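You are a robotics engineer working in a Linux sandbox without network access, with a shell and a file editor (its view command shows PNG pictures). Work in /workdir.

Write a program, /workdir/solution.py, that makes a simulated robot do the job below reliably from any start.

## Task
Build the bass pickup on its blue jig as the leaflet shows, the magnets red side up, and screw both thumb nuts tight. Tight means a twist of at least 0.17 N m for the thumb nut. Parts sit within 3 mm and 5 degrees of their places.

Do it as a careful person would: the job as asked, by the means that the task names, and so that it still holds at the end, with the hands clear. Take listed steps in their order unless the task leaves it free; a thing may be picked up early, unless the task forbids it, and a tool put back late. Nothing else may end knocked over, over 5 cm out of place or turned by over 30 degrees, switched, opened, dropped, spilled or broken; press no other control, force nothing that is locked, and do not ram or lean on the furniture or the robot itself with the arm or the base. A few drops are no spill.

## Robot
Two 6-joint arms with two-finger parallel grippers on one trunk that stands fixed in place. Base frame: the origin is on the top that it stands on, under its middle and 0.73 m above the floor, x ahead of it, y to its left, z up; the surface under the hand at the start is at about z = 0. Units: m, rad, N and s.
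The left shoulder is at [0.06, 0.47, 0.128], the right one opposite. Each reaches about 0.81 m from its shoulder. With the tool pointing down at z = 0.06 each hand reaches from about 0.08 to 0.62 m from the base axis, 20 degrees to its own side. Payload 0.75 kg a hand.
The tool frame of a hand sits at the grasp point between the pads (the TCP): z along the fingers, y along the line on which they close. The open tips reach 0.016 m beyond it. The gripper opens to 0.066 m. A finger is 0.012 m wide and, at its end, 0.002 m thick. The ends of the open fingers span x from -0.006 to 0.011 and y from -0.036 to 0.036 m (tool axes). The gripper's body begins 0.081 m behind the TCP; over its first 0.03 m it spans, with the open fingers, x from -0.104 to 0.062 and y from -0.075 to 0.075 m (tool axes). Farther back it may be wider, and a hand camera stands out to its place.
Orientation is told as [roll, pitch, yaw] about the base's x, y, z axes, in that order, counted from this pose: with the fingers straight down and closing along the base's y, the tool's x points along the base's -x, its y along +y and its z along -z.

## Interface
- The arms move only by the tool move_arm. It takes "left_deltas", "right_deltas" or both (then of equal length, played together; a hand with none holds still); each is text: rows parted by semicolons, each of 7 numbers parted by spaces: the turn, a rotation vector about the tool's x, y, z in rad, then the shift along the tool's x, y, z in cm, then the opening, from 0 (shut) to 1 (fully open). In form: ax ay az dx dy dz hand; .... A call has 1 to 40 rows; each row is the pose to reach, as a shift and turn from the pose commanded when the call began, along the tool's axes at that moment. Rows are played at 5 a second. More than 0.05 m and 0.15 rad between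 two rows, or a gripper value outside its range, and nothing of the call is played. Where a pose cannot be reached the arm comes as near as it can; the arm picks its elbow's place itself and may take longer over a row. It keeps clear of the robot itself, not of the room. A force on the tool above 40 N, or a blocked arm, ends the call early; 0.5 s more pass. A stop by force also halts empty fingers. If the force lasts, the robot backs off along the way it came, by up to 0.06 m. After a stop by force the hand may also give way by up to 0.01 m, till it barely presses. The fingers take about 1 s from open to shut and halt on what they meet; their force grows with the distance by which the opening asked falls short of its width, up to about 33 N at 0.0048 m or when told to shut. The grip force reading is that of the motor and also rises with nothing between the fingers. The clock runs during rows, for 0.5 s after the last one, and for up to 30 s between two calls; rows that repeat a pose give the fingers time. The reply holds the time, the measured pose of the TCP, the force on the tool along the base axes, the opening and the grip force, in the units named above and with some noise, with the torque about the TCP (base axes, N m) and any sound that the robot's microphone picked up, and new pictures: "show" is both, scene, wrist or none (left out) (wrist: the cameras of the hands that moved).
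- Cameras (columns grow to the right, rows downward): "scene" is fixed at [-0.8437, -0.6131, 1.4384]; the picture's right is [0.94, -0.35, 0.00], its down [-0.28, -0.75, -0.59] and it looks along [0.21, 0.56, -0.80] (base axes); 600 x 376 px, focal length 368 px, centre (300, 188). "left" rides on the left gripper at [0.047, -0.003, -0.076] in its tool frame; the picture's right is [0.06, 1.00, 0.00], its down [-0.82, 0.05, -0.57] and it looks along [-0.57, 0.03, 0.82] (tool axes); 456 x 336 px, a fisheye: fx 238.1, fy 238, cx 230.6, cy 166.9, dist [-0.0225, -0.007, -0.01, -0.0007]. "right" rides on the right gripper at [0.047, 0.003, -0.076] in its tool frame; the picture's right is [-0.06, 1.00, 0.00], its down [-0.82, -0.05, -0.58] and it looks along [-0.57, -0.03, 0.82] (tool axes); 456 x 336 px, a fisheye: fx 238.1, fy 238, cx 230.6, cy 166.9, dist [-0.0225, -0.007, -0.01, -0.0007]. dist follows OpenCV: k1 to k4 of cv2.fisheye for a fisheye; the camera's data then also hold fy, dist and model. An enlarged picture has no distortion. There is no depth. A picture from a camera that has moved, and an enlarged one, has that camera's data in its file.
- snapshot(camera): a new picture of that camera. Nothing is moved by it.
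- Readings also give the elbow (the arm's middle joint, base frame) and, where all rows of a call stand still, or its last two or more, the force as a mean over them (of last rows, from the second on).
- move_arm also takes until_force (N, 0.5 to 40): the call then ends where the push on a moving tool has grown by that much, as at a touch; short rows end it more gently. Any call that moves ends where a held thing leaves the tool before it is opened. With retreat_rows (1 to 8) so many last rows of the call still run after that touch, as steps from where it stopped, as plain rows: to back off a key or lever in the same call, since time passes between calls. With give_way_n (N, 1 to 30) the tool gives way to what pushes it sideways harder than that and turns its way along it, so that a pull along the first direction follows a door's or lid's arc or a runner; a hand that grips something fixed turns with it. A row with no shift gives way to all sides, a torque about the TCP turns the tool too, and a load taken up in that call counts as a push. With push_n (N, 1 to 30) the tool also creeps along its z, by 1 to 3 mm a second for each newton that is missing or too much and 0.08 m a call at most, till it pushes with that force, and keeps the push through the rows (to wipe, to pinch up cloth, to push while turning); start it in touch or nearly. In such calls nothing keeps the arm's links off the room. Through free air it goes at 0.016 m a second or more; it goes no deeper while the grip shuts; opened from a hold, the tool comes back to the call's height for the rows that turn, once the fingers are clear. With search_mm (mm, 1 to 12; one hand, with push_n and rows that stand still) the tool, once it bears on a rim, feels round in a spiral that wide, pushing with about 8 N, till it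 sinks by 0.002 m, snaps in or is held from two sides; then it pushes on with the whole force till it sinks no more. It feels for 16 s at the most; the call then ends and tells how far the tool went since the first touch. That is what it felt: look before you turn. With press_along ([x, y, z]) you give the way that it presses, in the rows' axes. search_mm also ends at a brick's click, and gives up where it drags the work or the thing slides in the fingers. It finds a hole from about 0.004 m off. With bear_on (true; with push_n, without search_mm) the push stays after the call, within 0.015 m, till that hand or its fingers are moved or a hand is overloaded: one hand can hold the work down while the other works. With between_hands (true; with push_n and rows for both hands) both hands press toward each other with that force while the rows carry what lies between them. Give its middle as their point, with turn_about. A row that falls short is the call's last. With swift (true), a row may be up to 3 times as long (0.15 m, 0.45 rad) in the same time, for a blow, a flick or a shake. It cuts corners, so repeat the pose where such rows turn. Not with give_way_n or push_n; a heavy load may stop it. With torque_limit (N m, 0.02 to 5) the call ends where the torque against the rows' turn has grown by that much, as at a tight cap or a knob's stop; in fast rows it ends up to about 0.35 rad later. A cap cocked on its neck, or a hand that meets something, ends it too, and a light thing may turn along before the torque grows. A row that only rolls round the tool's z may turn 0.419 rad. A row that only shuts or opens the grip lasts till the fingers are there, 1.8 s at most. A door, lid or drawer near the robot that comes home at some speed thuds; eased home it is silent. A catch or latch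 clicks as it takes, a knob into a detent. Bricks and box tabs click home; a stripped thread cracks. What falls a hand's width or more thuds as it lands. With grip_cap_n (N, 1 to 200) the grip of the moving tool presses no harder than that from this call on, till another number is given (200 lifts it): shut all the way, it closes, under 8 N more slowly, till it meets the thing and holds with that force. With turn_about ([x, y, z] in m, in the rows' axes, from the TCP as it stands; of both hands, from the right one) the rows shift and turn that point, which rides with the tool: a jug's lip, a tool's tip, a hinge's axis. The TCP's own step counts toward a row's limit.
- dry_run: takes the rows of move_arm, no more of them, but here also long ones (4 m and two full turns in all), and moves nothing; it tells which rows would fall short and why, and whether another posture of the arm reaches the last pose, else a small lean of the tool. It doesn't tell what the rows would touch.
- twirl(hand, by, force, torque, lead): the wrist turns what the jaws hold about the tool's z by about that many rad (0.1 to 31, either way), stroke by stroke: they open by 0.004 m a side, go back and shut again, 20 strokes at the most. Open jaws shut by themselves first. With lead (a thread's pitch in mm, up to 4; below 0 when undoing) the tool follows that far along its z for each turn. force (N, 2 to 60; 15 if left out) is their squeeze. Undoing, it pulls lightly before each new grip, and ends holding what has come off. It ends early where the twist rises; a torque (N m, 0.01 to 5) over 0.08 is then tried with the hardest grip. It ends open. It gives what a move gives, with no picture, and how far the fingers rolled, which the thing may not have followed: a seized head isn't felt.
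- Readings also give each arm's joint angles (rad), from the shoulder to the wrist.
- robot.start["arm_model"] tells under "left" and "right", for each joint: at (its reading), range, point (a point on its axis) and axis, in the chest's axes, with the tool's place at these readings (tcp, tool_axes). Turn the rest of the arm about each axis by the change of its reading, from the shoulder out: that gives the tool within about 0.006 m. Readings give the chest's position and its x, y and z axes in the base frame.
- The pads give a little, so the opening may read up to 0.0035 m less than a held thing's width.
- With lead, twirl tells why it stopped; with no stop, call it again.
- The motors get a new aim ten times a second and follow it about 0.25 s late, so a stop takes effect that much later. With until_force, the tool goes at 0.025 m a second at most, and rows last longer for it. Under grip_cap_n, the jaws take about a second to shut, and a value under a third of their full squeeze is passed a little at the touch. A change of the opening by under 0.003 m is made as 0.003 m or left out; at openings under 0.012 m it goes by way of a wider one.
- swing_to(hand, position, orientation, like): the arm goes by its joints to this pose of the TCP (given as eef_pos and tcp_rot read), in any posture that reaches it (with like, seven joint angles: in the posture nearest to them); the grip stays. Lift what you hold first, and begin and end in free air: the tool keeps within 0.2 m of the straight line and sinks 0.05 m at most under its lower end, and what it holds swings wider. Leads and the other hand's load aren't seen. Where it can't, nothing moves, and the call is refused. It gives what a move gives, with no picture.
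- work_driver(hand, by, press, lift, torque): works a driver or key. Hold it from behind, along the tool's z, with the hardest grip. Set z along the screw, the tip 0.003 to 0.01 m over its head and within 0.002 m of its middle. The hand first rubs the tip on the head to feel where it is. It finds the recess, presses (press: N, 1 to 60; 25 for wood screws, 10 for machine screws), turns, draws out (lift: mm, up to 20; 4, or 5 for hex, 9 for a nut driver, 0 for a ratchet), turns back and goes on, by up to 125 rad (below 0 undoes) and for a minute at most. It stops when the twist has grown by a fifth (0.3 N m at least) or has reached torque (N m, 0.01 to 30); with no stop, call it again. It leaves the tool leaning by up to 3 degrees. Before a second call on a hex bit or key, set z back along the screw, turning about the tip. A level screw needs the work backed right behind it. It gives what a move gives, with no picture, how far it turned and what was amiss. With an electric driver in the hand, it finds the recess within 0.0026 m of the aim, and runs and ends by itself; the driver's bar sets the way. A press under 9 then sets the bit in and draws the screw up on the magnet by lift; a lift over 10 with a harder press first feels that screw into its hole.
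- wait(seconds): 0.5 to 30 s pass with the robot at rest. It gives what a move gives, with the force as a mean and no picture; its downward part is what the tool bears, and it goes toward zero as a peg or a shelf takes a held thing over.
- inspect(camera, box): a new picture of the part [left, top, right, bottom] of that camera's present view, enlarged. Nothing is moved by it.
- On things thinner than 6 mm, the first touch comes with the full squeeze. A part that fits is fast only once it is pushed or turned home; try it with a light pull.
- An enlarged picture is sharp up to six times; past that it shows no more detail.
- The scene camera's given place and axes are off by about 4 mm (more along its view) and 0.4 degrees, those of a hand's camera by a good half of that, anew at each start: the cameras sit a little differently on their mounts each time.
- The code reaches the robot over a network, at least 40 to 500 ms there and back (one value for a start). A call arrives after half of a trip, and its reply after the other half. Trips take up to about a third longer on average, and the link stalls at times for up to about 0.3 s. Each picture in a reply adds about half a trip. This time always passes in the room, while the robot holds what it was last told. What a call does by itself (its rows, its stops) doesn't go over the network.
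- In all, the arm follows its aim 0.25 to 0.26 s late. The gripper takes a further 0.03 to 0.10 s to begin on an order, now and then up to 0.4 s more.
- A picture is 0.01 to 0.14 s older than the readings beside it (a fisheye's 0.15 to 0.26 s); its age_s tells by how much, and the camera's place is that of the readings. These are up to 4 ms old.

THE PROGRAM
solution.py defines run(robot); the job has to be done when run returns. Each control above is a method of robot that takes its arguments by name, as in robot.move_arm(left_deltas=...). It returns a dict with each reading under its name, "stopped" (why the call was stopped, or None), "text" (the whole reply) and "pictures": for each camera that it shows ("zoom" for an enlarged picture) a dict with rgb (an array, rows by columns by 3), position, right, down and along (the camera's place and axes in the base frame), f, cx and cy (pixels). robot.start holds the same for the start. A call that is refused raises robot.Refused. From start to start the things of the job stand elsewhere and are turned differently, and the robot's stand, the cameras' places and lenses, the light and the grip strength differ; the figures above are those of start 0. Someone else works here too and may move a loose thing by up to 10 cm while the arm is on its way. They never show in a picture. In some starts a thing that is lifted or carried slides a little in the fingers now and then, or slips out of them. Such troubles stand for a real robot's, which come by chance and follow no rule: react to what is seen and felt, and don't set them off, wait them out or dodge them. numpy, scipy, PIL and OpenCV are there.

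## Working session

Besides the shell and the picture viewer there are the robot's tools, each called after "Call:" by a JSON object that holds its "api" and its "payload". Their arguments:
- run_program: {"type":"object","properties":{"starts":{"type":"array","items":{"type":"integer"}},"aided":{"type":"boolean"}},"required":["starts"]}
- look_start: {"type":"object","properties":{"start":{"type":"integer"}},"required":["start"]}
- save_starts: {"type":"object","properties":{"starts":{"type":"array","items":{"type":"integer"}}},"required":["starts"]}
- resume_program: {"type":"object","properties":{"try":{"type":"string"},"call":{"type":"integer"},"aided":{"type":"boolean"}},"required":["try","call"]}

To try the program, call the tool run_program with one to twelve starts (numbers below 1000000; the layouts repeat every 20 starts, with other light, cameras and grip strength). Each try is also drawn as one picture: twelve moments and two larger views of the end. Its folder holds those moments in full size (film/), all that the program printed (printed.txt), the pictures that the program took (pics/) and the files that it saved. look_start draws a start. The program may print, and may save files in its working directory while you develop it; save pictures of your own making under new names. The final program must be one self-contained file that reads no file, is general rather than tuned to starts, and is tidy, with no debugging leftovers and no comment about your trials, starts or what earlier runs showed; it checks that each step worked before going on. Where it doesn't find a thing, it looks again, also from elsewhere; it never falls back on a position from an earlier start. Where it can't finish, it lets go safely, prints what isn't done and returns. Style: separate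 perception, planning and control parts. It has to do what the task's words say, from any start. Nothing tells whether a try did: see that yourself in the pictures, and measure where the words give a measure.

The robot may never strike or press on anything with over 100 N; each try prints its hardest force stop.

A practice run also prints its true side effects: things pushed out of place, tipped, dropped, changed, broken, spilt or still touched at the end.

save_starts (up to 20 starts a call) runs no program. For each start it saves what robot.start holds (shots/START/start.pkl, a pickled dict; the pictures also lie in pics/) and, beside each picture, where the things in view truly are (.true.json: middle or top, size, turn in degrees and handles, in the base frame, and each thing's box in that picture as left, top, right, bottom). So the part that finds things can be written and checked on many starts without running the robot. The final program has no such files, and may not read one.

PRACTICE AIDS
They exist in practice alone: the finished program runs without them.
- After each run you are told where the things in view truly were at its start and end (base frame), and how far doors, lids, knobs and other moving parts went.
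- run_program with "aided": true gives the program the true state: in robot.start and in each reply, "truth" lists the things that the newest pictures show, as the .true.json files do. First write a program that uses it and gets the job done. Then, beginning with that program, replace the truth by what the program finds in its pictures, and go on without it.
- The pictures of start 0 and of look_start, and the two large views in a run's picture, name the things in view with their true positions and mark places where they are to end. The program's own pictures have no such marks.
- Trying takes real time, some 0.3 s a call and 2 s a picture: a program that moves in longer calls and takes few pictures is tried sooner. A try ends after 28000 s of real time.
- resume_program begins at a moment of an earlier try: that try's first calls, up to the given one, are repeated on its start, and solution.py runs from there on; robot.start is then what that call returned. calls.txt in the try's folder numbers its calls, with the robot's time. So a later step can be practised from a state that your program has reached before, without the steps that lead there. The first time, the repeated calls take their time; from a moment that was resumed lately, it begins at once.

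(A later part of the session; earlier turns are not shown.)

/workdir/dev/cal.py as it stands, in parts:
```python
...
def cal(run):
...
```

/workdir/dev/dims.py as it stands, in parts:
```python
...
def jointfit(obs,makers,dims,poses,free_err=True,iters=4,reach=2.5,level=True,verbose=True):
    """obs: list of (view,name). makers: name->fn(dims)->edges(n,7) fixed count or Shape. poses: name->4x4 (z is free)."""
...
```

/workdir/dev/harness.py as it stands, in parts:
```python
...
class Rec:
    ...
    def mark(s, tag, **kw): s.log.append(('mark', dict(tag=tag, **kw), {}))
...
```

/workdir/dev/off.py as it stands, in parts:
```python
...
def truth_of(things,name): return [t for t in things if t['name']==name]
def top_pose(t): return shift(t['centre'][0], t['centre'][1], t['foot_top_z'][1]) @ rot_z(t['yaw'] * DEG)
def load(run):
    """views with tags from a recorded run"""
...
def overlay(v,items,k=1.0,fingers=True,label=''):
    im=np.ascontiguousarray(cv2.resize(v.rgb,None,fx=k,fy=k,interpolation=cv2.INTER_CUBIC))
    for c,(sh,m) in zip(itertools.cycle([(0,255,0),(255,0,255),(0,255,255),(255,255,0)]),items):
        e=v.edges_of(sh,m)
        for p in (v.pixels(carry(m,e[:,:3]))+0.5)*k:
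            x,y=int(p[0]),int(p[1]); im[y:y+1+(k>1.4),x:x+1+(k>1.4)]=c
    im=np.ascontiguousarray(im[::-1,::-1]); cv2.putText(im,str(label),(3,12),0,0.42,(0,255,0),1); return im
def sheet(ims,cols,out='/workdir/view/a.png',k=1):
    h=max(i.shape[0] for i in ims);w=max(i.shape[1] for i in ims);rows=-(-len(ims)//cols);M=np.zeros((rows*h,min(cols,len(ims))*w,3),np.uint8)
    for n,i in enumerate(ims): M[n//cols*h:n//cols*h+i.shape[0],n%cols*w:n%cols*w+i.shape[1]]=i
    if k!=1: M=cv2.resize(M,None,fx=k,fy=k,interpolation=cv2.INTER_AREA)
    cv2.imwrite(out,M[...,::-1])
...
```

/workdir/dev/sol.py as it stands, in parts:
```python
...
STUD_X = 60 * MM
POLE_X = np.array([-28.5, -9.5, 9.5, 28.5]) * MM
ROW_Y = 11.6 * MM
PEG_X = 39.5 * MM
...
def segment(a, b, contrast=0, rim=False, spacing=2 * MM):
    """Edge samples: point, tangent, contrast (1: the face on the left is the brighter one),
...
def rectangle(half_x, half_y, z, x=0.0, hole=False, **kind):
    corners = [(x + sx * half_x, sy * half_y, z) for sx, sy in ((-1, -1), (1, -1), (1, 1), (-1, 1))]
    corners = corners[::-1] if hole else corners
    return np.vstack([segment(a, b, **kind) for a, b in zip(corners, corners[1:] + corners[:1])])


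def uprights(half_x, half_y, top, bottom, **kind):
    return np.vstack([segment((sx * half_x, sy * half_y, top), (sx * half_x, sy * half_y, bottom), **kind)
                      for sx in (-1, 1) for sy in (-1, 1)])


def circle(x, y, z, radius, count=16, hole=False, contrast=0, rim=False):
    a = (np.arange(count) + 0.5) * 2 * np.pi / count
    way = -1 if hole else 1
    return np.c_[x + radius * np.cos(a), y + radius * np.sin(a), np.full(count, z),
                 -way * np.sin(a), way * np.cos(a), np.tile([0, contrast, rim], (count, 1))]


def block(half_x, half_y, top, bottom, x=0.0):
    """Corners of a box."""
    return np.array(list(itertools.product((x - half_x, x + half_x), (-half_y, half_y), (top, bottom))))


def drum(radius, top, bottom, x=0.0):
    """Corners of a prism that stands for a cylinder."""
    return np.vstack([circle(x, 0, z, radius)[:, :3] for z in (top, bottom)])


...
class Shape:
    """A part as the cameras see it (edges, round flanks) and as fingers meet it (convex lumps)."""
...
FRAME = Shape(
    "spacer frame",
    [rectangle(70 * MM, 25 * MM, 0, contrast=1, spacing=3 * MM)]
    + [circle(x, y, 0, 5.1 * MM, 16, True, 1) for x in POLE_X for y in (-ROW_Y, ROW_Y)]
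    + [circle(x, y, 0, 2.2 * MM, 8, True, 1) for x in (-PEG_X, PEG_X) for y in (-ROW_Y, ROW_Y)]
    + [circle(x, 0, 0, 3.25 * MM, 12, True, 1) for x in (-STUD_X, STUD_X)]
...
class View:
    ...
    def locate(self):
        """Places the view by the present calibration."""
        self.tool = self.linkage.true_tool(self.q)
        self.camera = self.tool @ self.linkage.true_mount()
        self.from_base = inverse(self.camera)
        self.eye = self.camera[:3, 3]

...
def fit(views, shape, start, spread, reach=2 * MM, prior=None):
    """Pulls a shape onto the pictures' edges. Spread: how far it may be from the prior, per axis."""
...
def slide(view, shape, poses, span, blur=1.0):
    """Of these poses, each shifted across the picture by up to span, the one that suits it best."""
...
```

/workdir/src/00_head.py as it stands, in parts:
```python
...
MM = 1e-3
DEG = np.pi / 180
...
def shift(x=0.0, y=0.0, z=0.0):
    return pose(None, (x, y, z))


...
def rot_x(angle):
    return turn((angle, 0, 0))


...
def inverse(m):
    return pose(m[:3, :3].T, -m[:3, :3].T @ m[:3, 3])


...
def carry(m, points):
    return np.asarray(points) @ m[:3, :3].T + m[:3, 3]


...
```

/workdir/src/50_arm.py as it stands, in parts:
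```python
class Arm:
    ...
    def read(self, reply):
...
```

View /workdir/view/a.png

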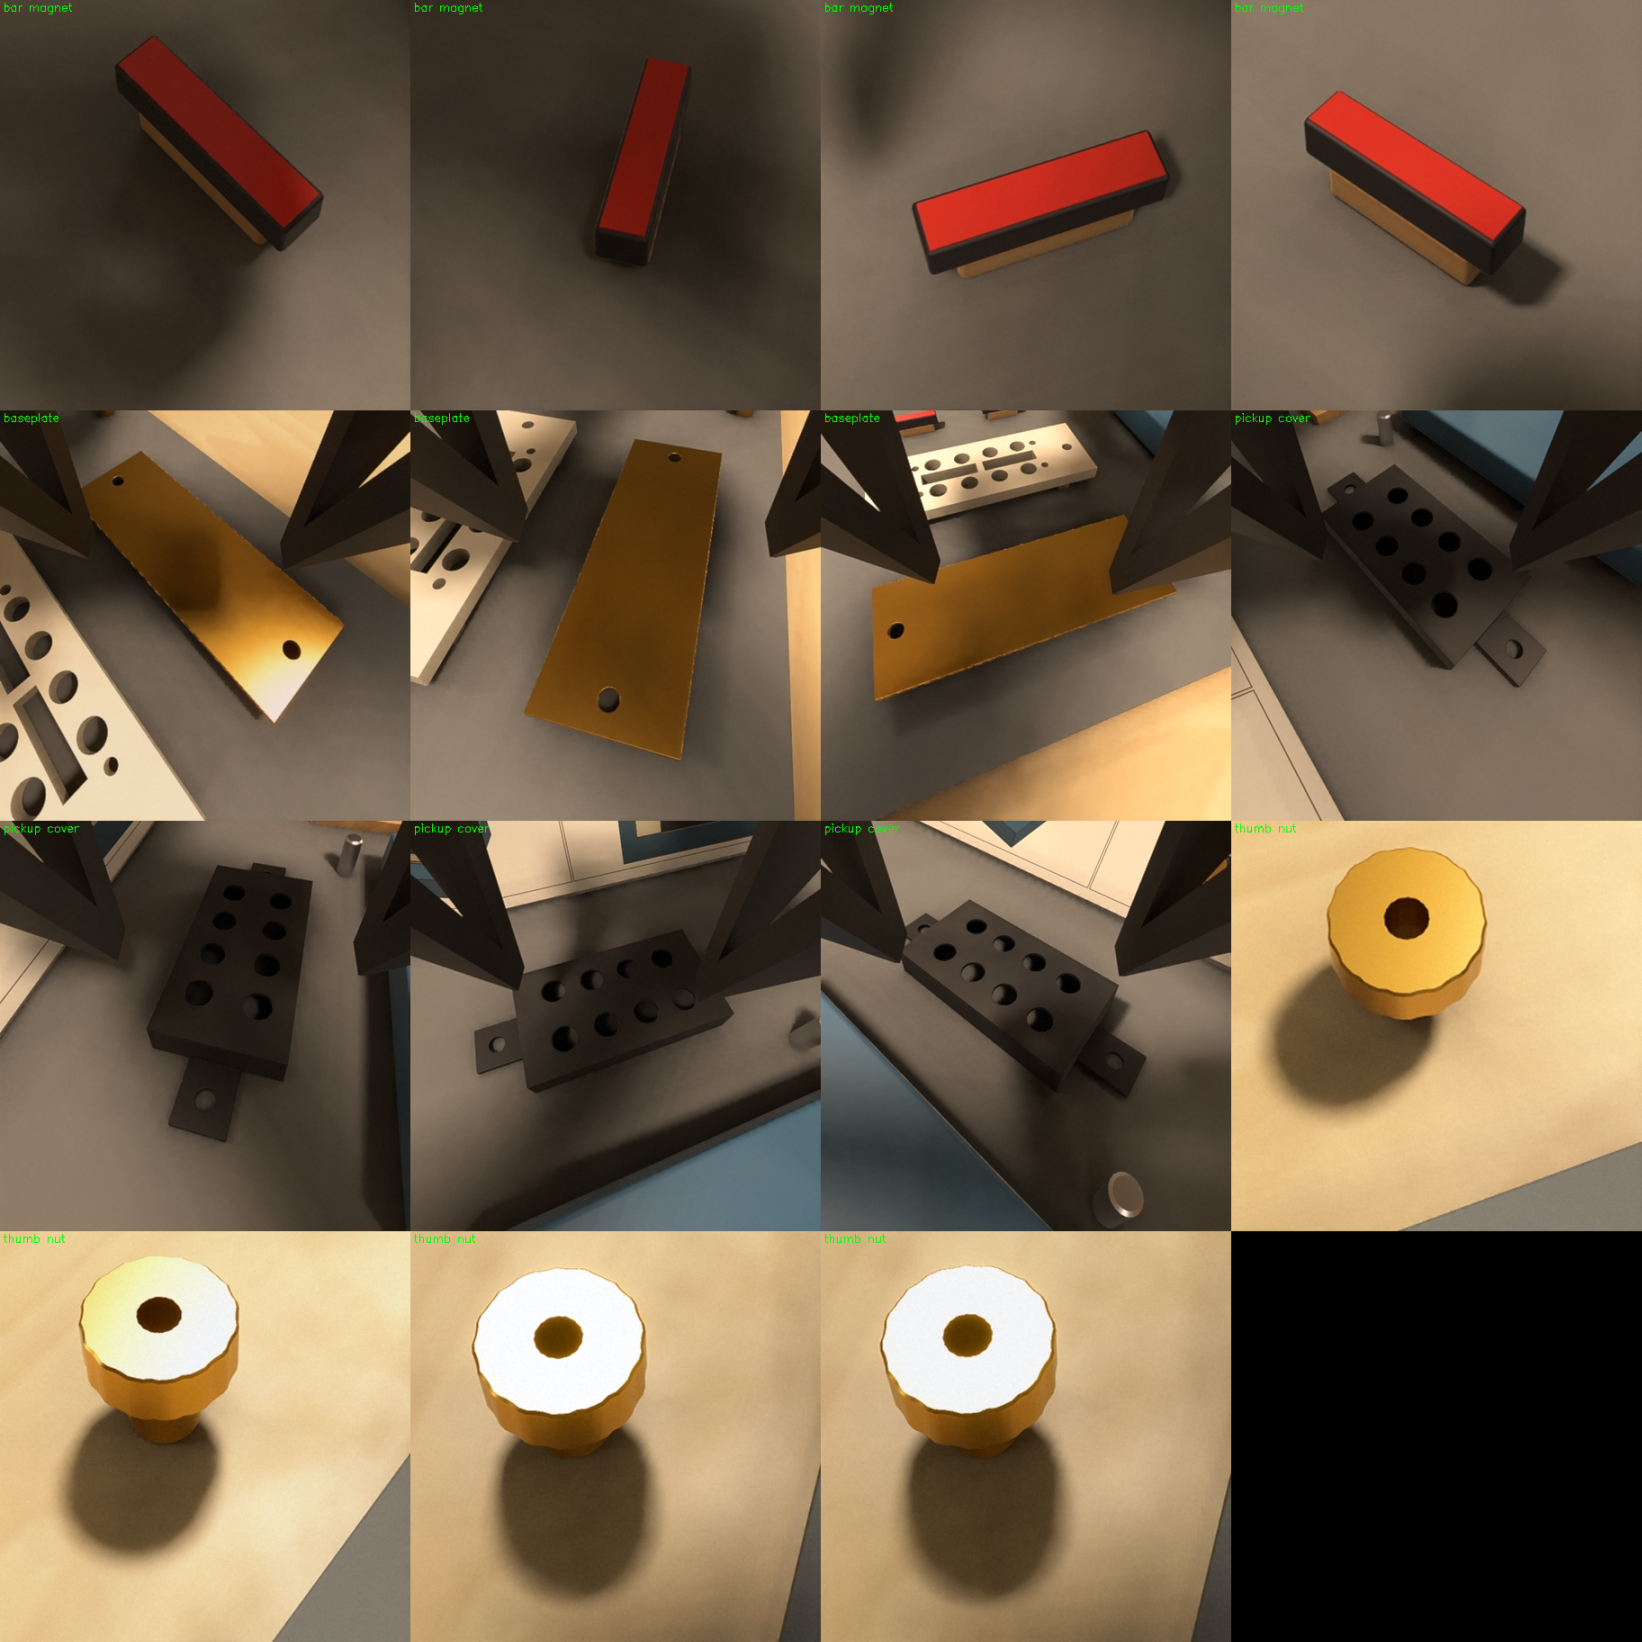

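```bash
cd /workdir/dev; cat > a.py <<'E'
from off import *
ims=[]
for run in ('010_start0','010_start2','010_start16'):
    st,arms,V=load(run)
    print([ (t['centre'],t['size'],t['yaw'],t['tilt'],t['foot_top_z']) for t in st['truth'] if t['name']=='wound coil'])
    W=[v for v in V if v.tag in('wound coil',)]
    ims+=[overlay(v,[],label=f'{run} {v.n}') for v in W]
sheet(ims,6,k=0.68)
E
python3 a.py
```

```text
[([0.166, -0.162, 0.015], [0.088, 0.022, 0.018], -98.0, 39, [-0.003, 0.034]), ([0.429, -0.203, 0.021], [0.088, 0.022, 0.018], -92.0, 0, [0.012, 0.03])]
[([0.154, -0.126, 0.011], [0.088, 0.022, 0.018], 98.0, 90, [0.0, 0.022]), ([0.274, -0.17, 0.025], [0.088, 0.022, 0.018], -90.0, 0, [0.016, 0.034])]
[([0.288, -0.181, 0.024], [0.088, 0.022, 0.018], -77.0, 19, [0.008, 0.04]), ([0.141, -0.136, 0.009], [0.088, 0.022, 0.018], -99.0, 180, [0.0, 0.018])]
```

View /workdir/view/a.png

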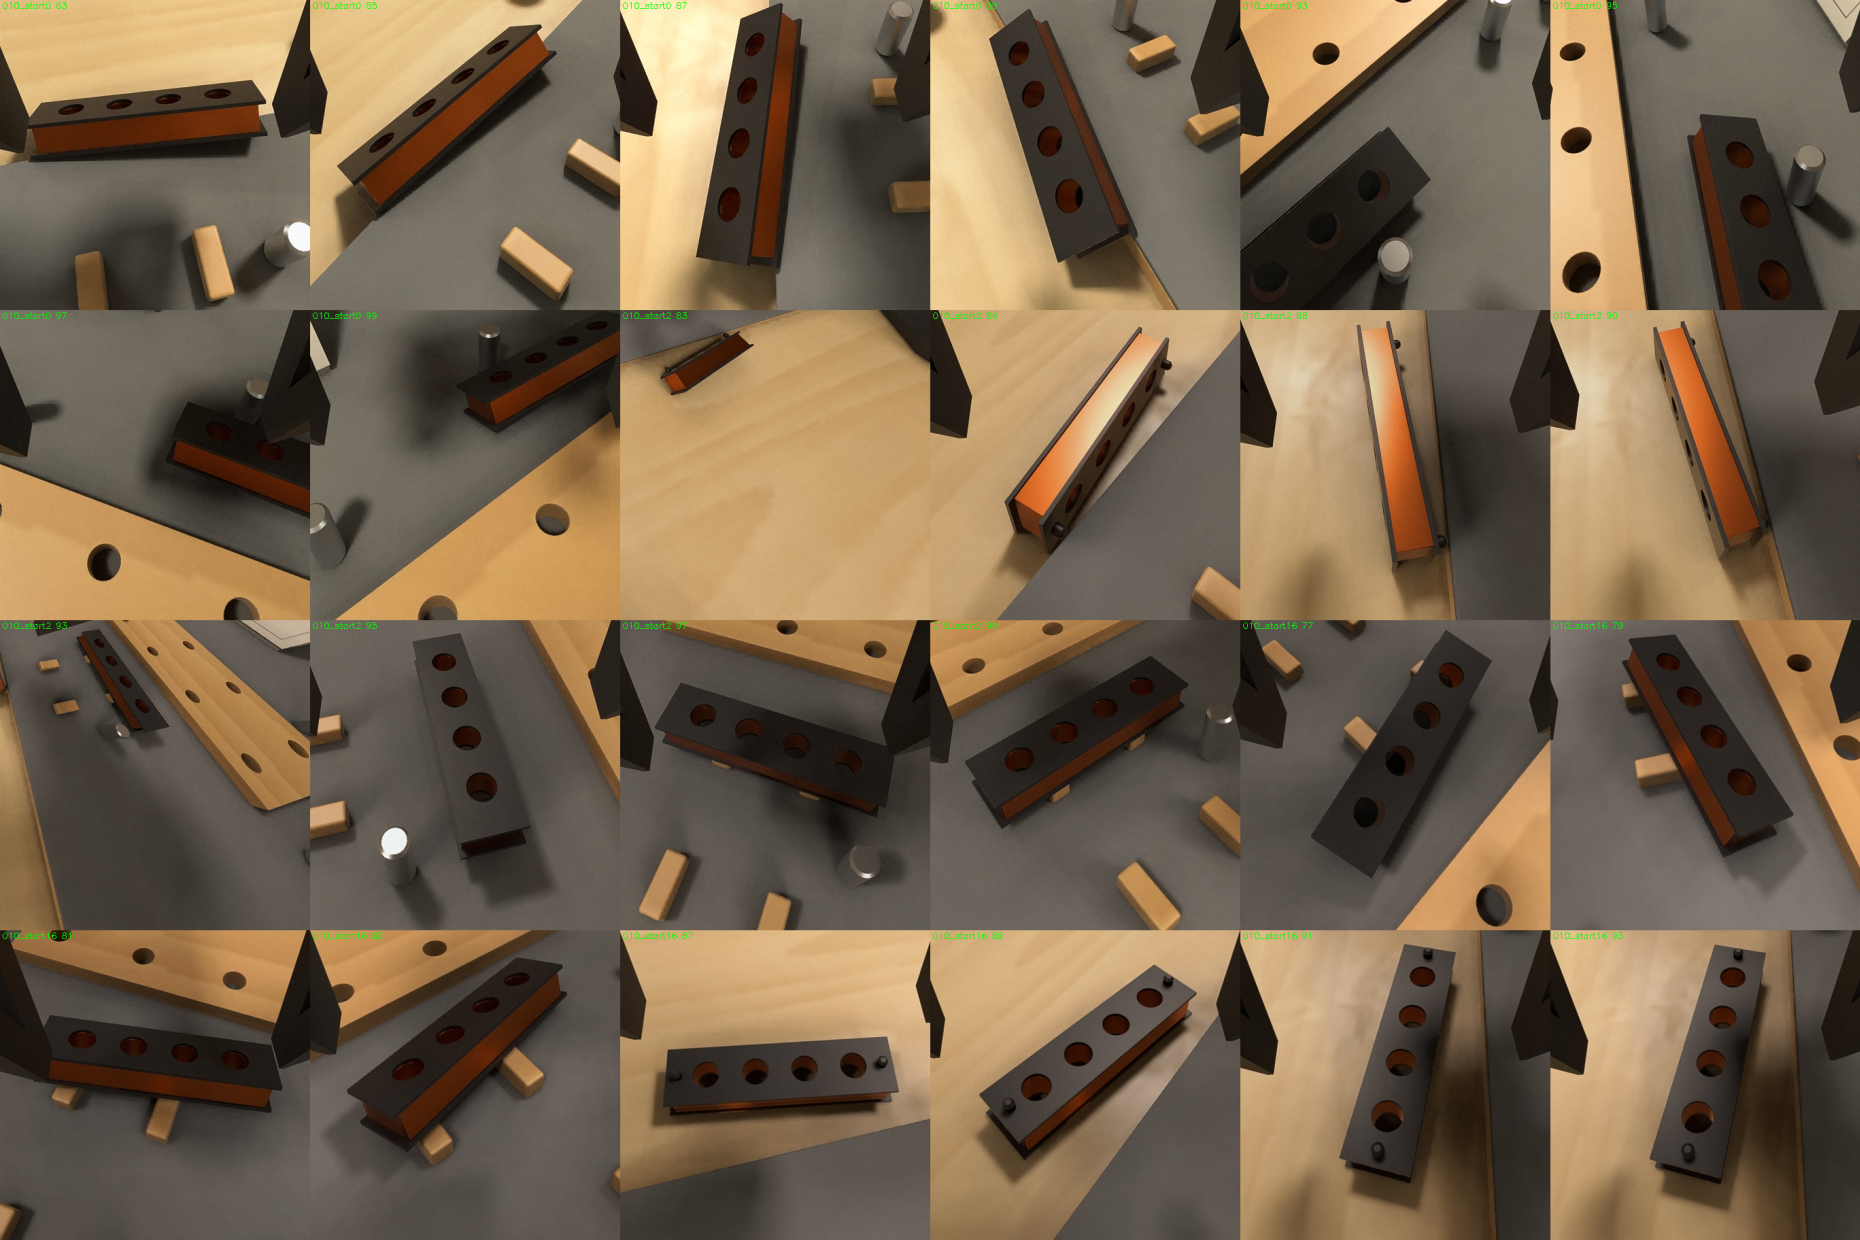

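```bash
cd /workdir/dev; cat > shapes.py <<'E'
from cal import *
def plate(d):
    return Shape('plate',[rectangle(d['hx']*MM,d['hy']*MM,0,spacing=3.1*MM)]+[circle(x,0,0,d['r']*MM,12,True) for x in(-STUD_X,STUD_X)],[block(d['hx']*MM,d['hy']*MM,0,-2.5*MM)])
def magnet(d):
    return Shape('magnet',[rectangle(d['hx']*MM,d['hy']*MM,0,contrast=1,spacing=1.13*MM),rectangle(d['bx']*MM,d['by']*MM,-d['h']*MM,rim=True,spacing=1.13*MM)],[np.vstack([block(d['hx']*MM,d['hy']*MM,0,0),block(d['bx']*MM,d['by']*MM,-d['h']*MM,-d['h']*MM)])])
def cover(d):
    hx,hy,ex,ey,ez,h=[d[k]*MM for k in('hx','hy','ex','ey','ez','h')]
    ears=[]
    for s in(-1,1):
        c=[(s*hx,-ey,-ez),(s*ex,-ey,-ez),(s*ex,ey,-ez),(s*hx,ey,-ez)]
        ears+=[segment(a,b,spacing=2.13*MM) for a,b in zip(c,c[1:])]+[circle(s*STUD_X,0,-ez,d['er']*MM,12,True)]
    return Shape('cover',[rectangle(hx,hy,0,spacing=3.1*MM),rectangle(hx,hy,-h,spacing=3.1*MM)]+[circle(x,y,0,d['r']*MM,16,True) for x in POLE_X for y in(-ROW_Y,ROW_Y)]+ears,[block(hx,hy,0,-h),block(ex,ey,-ez,-h)])
def nut(d):
    r,hr,hh,sr,h=[d[k]*MM for k in('r','hr','hh','sr','h')]
    return Shape('nut',[circle(0,0,0,r,32),circle(0,0,0,hr,16,True),circle(0,0,-hh,r,32),circle(0,0,-h,sr,20)],[drum(r,0,-hh),drum(sr,-hh,-h)],[(0,r,-1*MM,-11*MM),(0,sr,-13*MM,-25*MM)])
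def coil(d):
    hx,hy,f,h,cx,cy=[d[k]*MM for k in('hx','hy','f','h','cx','cy')]
    return Shape('coil',[rectangle(hx,hy,z,spacing=3.1*MM) for z in(0,-h)]+[rectangle(hx,hy,z,spacing=3.1*MM) for z in(-f,f-h)]+[rectangle(cx,cy,z,spacing=3.1*MM) for z in(-f,f-h)]+[uprights(cx,cy,-1.5*MM,-12.5*MM)]+[circle(x,0,z,d['r']*MM,16,True) for x in POLE_X for z in(0,-h)]+[circle(x,0,-h-d['pl']*MM,d['pr']*MM,8) for x in(-PEG_X,PEG_X)],
      [block(hx,hy,0,-f),block(cx,cy,-f,f-h),block(hx,hy,f-h,-h)],[(x,d['ps']*MM,-14*MM,-17*MM) for x in(-PEG_X,PEG_X)])
def pole(d):
    r,t,c,h=[d[k]*MM for k in('r','t','c','h')]
    return Shape('pole',[circle(0,0,0,t,20),circle(0,0,-c,r,20),circle(0,0,c-h,r,20)],[np.vstack([drum(t,0,-h),drum(r,-c,c-h)])],[(0,r,-1.5*MM,-23.5*MM)])
D={'baseplate':(plate,dict(hx=70,hy=25,r=3.25)),'bar magnet':(magnet,dict(hx=16.5,hy=3.5,bx=17,by=4,h=7.5)),
 'pickup cover':(cover,dict(hx=46.5,hy=25.4,ex=70,ey=10,ez=13.5,h=16,er=3.25,r=5.1)),'thumb nut':(nut,dict(r=11.6,hr=3.2,hh=12,sr=6,h=26)),
 'wound coil':(coil,dict(hx=44,hy=11,f=1.5,h=14,cx=42.5,cy=9.5,r=5.1,pl=4,pr=1.4,ps=1.9)),'pole piece':(pole,dict(r=4.75,t=3.8,c=1.0,h=25))}
E
cat > a.py <<'E'
from shapes import *
import sys
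ims=[]
for run in ('010_start0','010_start2','010_start16'):
    st,arms,V,P,rec=cal(run)
    for a in arms.values():a.linkage.held=a.linkage.errors.copy();a.linkage.tight=np.r_[[.1]*6,[.1]*3,[.3]*3,[.3]*3]
    keep=[a.linkage.errors.copy() for a in arms.values()]
    groups={}
    for v in V:
        if v.tag in D: groups.setdefault((v.tag,v.mark['M'].tobytes()),[]).append(v)
    for (tag,_),W in groups.items():
        for a,k in zip(arms.values(),keep): a.linkage.errors=k.copy()
        for v in W: v.locate()
        M=W[0].mark['M'];t=min(truth_of(st['truth'],tag),key=lambda t:np.linalg.norm(np.array(t['centre'])-M[:3,3]))
        mk,d=D[tag];sh=mk(d)
        c=[M@rot_x(s*t['tilt']*DEG)@shift(z=t['size'][2]/2) for s in(1,-1)]
        S=max([fit(W,sh,fit(W,sh,m,np.r_[[.003]*3,.03,.03,.03],3*MM).pose,np.r_[[.003]*3,.03,.03,.03],1*MM) for m in c],key=lambda s:s.score)
        print(run,tag,t['centre'],t['size'],t['tilt'],'score',round(S.score,2),'off',(carry(S.pose,[0,0,-t['size'][2]/2])-t['centre'])*1e3)
        if S.score>.3:
            d2,Q=jointfit([(v,tag) for v in W],{tag:mk},d,{tag:S.pose},iters=2,reach=6,verbose=False,level=False);d2,Q=jointfit([(v,tag) for v in W],{tag:mk},d2,Q,iters=3,level=False)
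            ims.append(overlay(W[1],[(mk(d2),Q[tag])],label=run+tag))
sheet(ims,5,k=0.8)
E
time python3 a.py
```

```text
010_start0 bar magnet [0.388, 0.205, 0.023] [0.034, 0.008, 0.008] 0 score 0.17 off [ 0.1  -0.96  1.52]
010_start0 baseplate [0.23, 0.24, 0.021] [0.14, 0.05, 0.002] 0 score 0.35 off [-0.57  0.35  0.02]
med px 0.15 {'hx': 69.8, 'hy': 26.56, 'r': 2.05} {'baseplate': [227.6, 240.6, 22.0, -90.6]}
010_start0 pickup cover [0.428, 0.035, 0.02] [0.14, 0.051, 0.016] 0 score 0.21 off [ 1.   -0.41 -1.16]
010_start0 thumb nut [0.132, -0.059, 0.013] [0.024, 0.024, 0.026] 0 score 0.11 off [-0.54  0.7  -1.03]
010_start0 wound coil [0.166, -0.162, 0.015] [0.088, 0.022, 0.018] 39 score 0.26 off [-0.02 -0.42 -0.49]
010_start0 wound coil [0.429, -0.203, 0.021] [0.088, 0.022, 0.018] 0 score 0.14 off [-0.41  0.44  1.07]
010_start0 pole piece [0.234, -0.257, 0.025] [0.01, 0.01, 0.025] 0 score 0.1 off [0.49 0.53 0.31]
010_start2 bar magnet [0.388, 0.205, 0.023] [0.034, 0.008, 0.008] 0 score 0.3 off [1.2  0.03 2.73]
010_start2 baseplate [0.23, 0.24, 0.021] [0.14, 0.05, 0.002] 0 score 0.86 off [3.22 0.11 0.15]
med px 0.29 {'hx': 70.08, 'hy': 25.01, 'r': 3.45} {'baseplate': [233.5, 239.7, 22.5, -90.0]}
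010_start2 pickup cover [0.375, 0.357, 0.02] [0.14, 0.051, 0.016] 0 score 0.72 off [ 2.42 -0.41  1.6 ]
med px 0.19 {'hx': 46.8, 'hy': 25.36, 'ex': 69.89, 'ey': 10.06, 'ez': 13.57, 'h': 16.06, 'er': 3.61, 'r': 5.51} {'pickup cover': [377.7, 356.5, 30.1, -176.4]}
010_start2 thumb nut [0.228, -0.027, 0.025] [0.024, 0.024, 0.026] 0 score 0.49 off [ 3.74 -0.06 -1.4 ]
med px 0.52 {'r': 11.55, 'hr': 3.32, 'hh': 10.51, 'sr': 6.03, 'h': 25.69} {'thumb nut': [231.8, -27.9, 35.5, -23.3]}
010_start2 wound coil [0.154, -0.126, 0.011] [0.088, 0.022, 0.018] 90 score 0.79 off [-0.13 -0.12 -0.9 ]
med px 0.21 {'hx': 43.92, 'hy': 10.86, 'f': 1.61, 'h': 14.03, 'cx': 41.38, 'cy': 10.04, 'r': 4.99, 'pl': 1.14, 'pr': 0.33, 'ps': 1.83} {'wound coil': [162.5, -125.9, 10.0, 98.3]}
010_start2 wound coil [0.274, -0.17, 0.025] [0.088, 0.022, 0.018] 0 score 0.77 off [ 2.81  0.11 -0.36]
med px 0.2 {'hx': 43.99, 'hy': 11.02, 'f': 1.34, 'h': 13.74, 'cx': 41.48, 'cy': 9.85, 'r': 5.05, 'pl': 4.0, 'pr': 1.4, 'ps': 1.9} {'wound coil': [277.4, -169.3, 34.8, -90.0]}
010_start2 pole piece [0.244, -0.21, 0.025] [0.01, 0.01, 0.025] 0 score 0.54 off [ 2.93  0.17 -1.45]
med px 0.2 {'r': 4.71, 't': 3.73, 'c': 1.08, 'h': 25.12} {'pole piece': [246.9, -209.8, 37.3, -38.9]}
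010_start16 bar magnet [0.388, 0.205, 0.023] [0.034, 0.008, 0.008] 0 score 0.54 off [ 2.53  1.27 -0.24]
med px 0.15 {'hx': 16.33, 'hy': 3.36, 'bx': 16.86, 'by': 3.94, 'h': 7.19} {'bar magnet': [390.6, 207.0, 26.7, -90.4]}
010_start16 baseplate [0.23, 0.24, 0.021] [0.14, 0.05, 0.002] 0 score 0.81 off [2.3 1.  0.2]
med px 0.21 {'hx': 69.93, 'hy': 24.8, 'r': 3.39} {'baseplate': [232.0, 242.4, 21.9, -89.8]}
010_start16 pickup cover [0.443, 0.022, 0.02] [0.14, 0.051, 0.016] 0 score 0.82 off [ 3.   -0.07 -0.11]
med px 0.11 {'hx': 46.87, 'hy': 25.44, 'ex': 70.23, 'ey': 10.04, 'ez': 13.63, 'h': 15.91, 'er': 3.26, 'r': 5.55} {'pickup cover': [446.1, 22.2, 28.0, 76.8]}Traceback (most recent call last):
  File "/workdir/dev/a.py", line 21, in <module>
    ims.append(overlay(W[1],[(mk(d2),Q[tag])],label=run+tag))
                       ~^^^
IndexError: list index out of range

real	0m23.147s
user	0m27.659s
sys	0m0.256s
```

View /workdir/view/a.png

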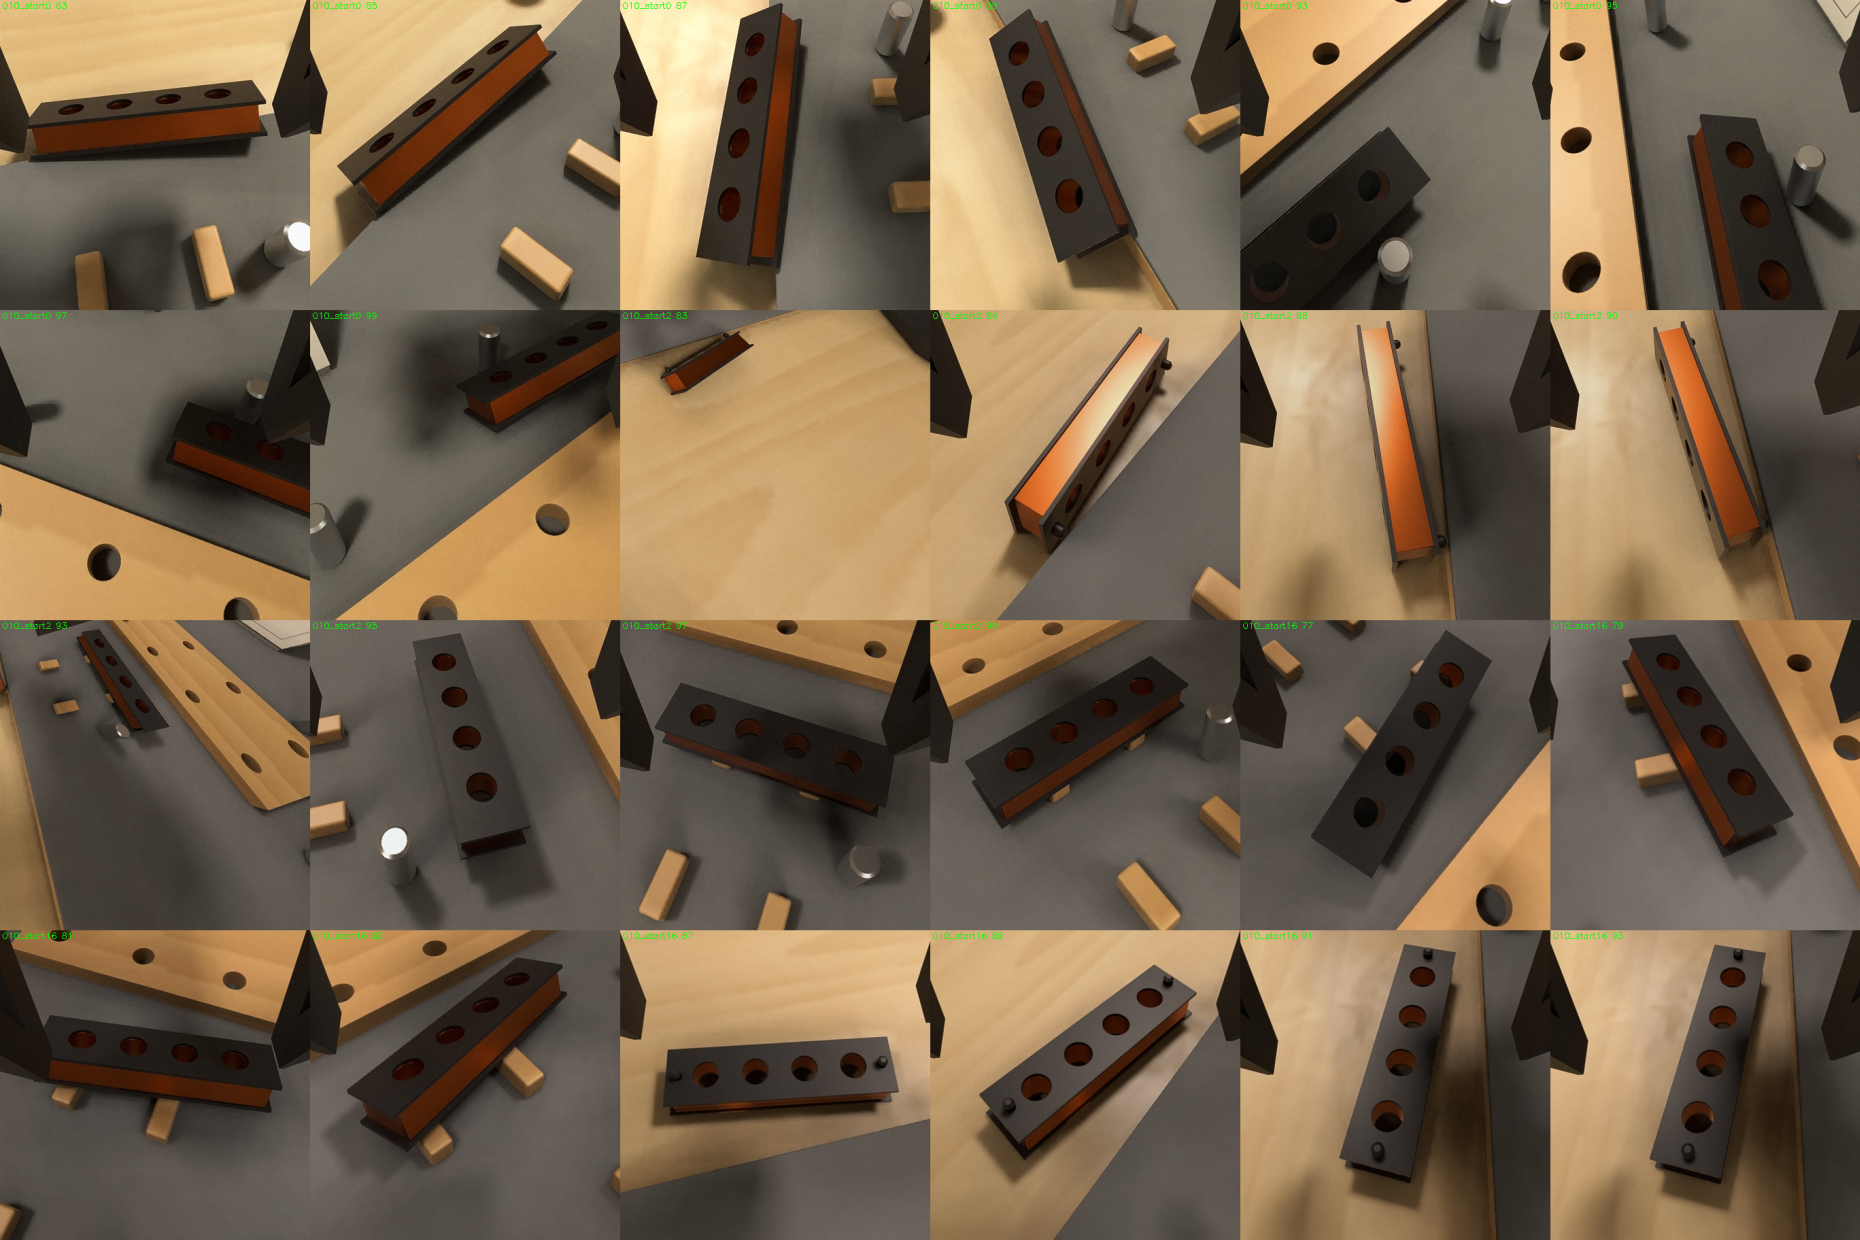

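```bash
cd /workdir/dev; python3 - <<'E'
s=open('a.py').read()
s=s.replace("c=[M@rot_x","off=P[FRAME]@inverse(top_pose(truth_of(st['truth'],'spacer frame')[0]));c=[off@M@rot_x").replace("W[1]","W[-1]")
s=s.replace("        S=max(","        c+=[slide(v,sh,[m],.008,2.) for m in c for v in W[:2]]\n        S=max(")
s=s.replace("sheet(ims,5,k=0.8)","sheet(ims,6,k=0.68)")
open('a.py','w').write(s)
s=open('shapes.py').read()
s=s.replace("cx=42.5,cy=9.5","cx=41.5,cy=10").replace("hx=46.5,hy=25.4,ex=70,ey=10,ez=13.5,h=16,er=3.25,r=5.1","hx=46.8,hy=25.4,ex=70,ey=10,ez=13.6,h=16,er=3.3,r=5.5").replace("hx=16.5,hy=3.5","hx=16.4,hy=3.4").replace("hh=12","hh=11").replace("pl=4,pr=1.4","pl=4,pr=1.1")
open('shapes.py','w').write(s)
E
time python3 a.py
```

```text
010_start0 bar magnet [0.388, 0.205, 0.023] [0.034, 0.008, 0.008] 0 score 0.77 off [-4.8  -1.15 -1.91]
med px 0.12 {'hx': 16.34, 'hy': 3.36, 'bx': 16.88, 'by': 3.91, 'h': 7.3} {'bar magnet': [384.6, 202.9, 27.5, -90.6]}
010_start0 baseplate [0.23, 0.24, 0.021] [0.14, 0.05, 0.002] 0 score 0.84 off [-4.03  0.66 -0.4 ]
med px 0.33 {'hx': 69.99, 'hy': 24.94, 'r': 3.41} {'baseplate': [226.2, 240.0, 22.0, -90.3]}
010_start0 pickup cover [0.428, 0.035, 0.02] [0.14, 0.051, 0.016] 0 score 0.75 off [-4.99 -1.7  -2.7 ]
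med px 0.24 {'hx': 47.01, 'hy': 25.43, 'ex': 70.04, 'ey': 10.02, 'ez': 13.49, 'h': 16.17, 'er': 3.63, 'r': 5.39} {'pickup cover': [425.9, 31.8, 28.6, -90.1]}
010_start0 thumb nut [0.132, -0.059, 0.013] [0.024, 0.024, 0.026] 0 score 0.6 off [-6.67 -0.82 -0.36]
med px 0.48 {'r': 11.86, 'hr': 3.3, 'hh': 9.39, 'sr': 5.99, 'h': 25.01} {'thumb nut': [125.2, -61.2, 25.6, -85.7]}
010_start0 wound coil [0.166, -0.162, 0.015] [0.088, 0.022, 0.018] 39 score 0.69 off [-7.29 -0.7  -0.29]
med px 0.13 {'hx': 44.04, 'hy': 11.01, 'f': 1.47, 'h': 14.0, 'cx': 41.54, 'cy': 9.9, 'r': 5.04, 'pl': 4.0, 'pr': 1.1, 'ps': 1.9} {'wound coil': [151.3, -163.5, 20.7, -98.3]}
010_start0 wound coil [0.429, -0.203, 0.021] [0.088, 0.022, 0.018] 0 score 0.19 off [-13.69  -8.35  -3.78]
010_start0 pole piece [0.234, -0.257, 0.025] [0.01, 0.01, 0.025] 0 score 0.48 off [-6.7  -1.77 -2.47]
med px 0.25 {'r': 4.68, 't': 3.7, 'c': 1.05, 'h': 24.92} {'pole piece': [224.8, -260.8, 36.8, 100.9]}
010_start2 bar magnet [0.388, 0.205, 0.023] [0.034, 0.008, 0.008] 0 score 0.74 off [ 3.23 -0.07 -0.1 ]
med px 0.12 {'hx': 16.31, 'hy': 3.36, 'bx': 16.93, 'by': 3.98, 'h': 7.14} {'bar magnet': [391.8, 204.9, 27.4, -90.0]}
010_start2 baseplate [0.23, 0.24, 0.021] [0.14, 0.05, 0.002] 0 score 0.86 off [3.24 0.1  0.16]
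med px 0.32 {'hx': 70.08, 'hy': 25.01, 'r': 3.44} {'baseplate': [233.5, 239.6, 22.5, -90.0]}
010_start2 pickup cover [0.375, 0.357, 0.02] [0.14, 0.051, 0.016] 0 score 0.85 off [ 2.63 -0.44  1.5 ]
med px 0.19 {'hx': 46.8, 'hy': 25.36, 'ex': 69.89, 'ey': 10.06, 'ez': 13.57, 'h': 16.06, 'er': 3.61, 'r': 5.51} {'pickup cover': [377.7, 356.5, 30.1, -176.3]}
010_start2 thumb nut [0.228, -0.027, 0.025] [0.024, 0.024, 0.026] 0 score 0.55 off [ 3.76  0.07 -1.39]
med px 0.44 {'r': 11.93, 'hr': 3.35, 'hh': 9.42, 'sr': 6.05, 'h': 25.44} {'thumb nut': [232.1, -27.7, 35.5, -11.4]}
010_start2 wound coil [0.154, -0.126, 0.011] [0.088, 0.022, 0.018] 90 score 0.87 off [ 3.81  0.47 -0.95]
med px 0.22 {'hx': 43.96, 'hy': 10.83, 'f': 1.62, 'h': 14.05, 'cx': 41.43, 'cy': 10.0, 'r': 4.99, 'pl': 4.09, 'pr': 0.35, 'ps': 1.93} {'wound coil': [148.6, -127.9, 10.0, 98.3]}
010_start2 wound coil [0.274, -0.17, 0.025] [0.088, 0.022, 0.018] 0 score 0.82 off [ 2.85  0.1  -0.33]
med px 0.2 {'hx': 43.98, 'hy': 11.02, 'f': 1.34, 'h': 13.74, 'cx': 41.46, 'cy': 9.85, 'r': 5.05, 'pl': 4.0, 'pr': 1.1, 'ps': 1.9} {'wound coil': [277.4, -169.3, 34.8, -90.0]}
010_start2 pole piece [0.244, -0.21, 0.025] [0.01, 0.01, 0.025] 0 score 0.57 off [ 2.94  0.26 -1.4 ]
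med px 0.89 {'r': 4.59, 't': 3.63, 'c': 1.05, 'h': 25.13} {'pole piece': [246.9, -209.8, 37.3, 36.3]}
010_start16 bar magnet [0.388, 0.205, 0.023] [0.034, 0.008, 0.008] 0 score 0.58 off [ 2.4   1.37 -0.05]
med px 0.16 {'hx': 16.32, 'hy': 3.36, 'bx': 16.86, 'by': 3.94, 'h': 7.18} {'bar magnet': [390.6, 207.1, 26.7, -90.4]}
010_start16 baseplate [0.23, 0.24, 0.021] [0.14, 0.05, 0.002] 0 score 0.81 off [2.31 1.01 0.19]
med px 0.21 {'hx': 69.94, 'hy': 24.8, 'r': 3.39} {'baseplate': [232.0, 242.4, 21.9, -89.8]}
010_start16 pickup cover [0.443, 0.022, 0.02] [0.14, 0.051, 0.016] 0 score 0.93 off [ 3.03 -0.06  0.27]
med px 0.11 {'hx': 46.87, 'hy': 25.44, 'ex': 70.23, 'ey': 10.04, 'ez': 13.63, 'h': 15.91, 'er': 3.26, 'r': 5.55} {'pickup cover': [446.1, 22.2, 28.0, 76.8]}
010_start16 thumb nut [0.156, 0.126, 0.013] [0.024, 0.024, 0.026] 0 score 0.46 off [ 3.04  1.54 -1.57]
med px 0.0 {'r': 12.89, 'hr': 3.31, 'hh': 9.33, 'sr': 6.09, 'h': 25.87} {'thumb nut': [161.1, 125.8, 26.0, -17.1]}
010_start16 wound coil [0.288, -0.181, 0.024] [0.088, 0.022, 0.018] 19 score 0.69 off [ 1.09  1.03 -0.79]
med px 0.23 {'hx': 43.97, 'hy': 10.99, 'f': 1.43, 'h': 13.78, 'cx': 41.42, 'cy': 10.01, 'r': 5.02, 'pl': 4.0, 'pr': 1.1, 'ps': 1.9} {'wound coil': [292.0, -180.3, 32.5, -77.3]}
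010_start16 wound coil [0.141, -0.136, 0.009] [0.088, 0.022, 0.018] 180 score 0.8 off [ 2.03  2.35 -0.04]
med px 0.34 {'hx': 44.04, 'hy': 11.0, 'f': 0.04, 'h': 12.44, 'cx': 41.58, 'cy': 10.88, 'r': 5.06, 'pl': 4.08, 'pr': 0.99, 'ps': 1.95} {'wound coil': [142.2, -133.1, 2.0, -98.8]}
010_start16 pole piece [0.238, -0.249, 0.025] [0.01, 0.01, 0.025] 0 score 0.55 off [ 1.    0.4  -1.87]
med px 0.23 {'r': 4.7, 't': 3.72, 'c': 1.04, 'h': 25.12} {'pole piece': [238.3, -247.7, 36.7, 143.5]}
real	0m35.217s
user	0m43.105s
sys	0m0.272s
```

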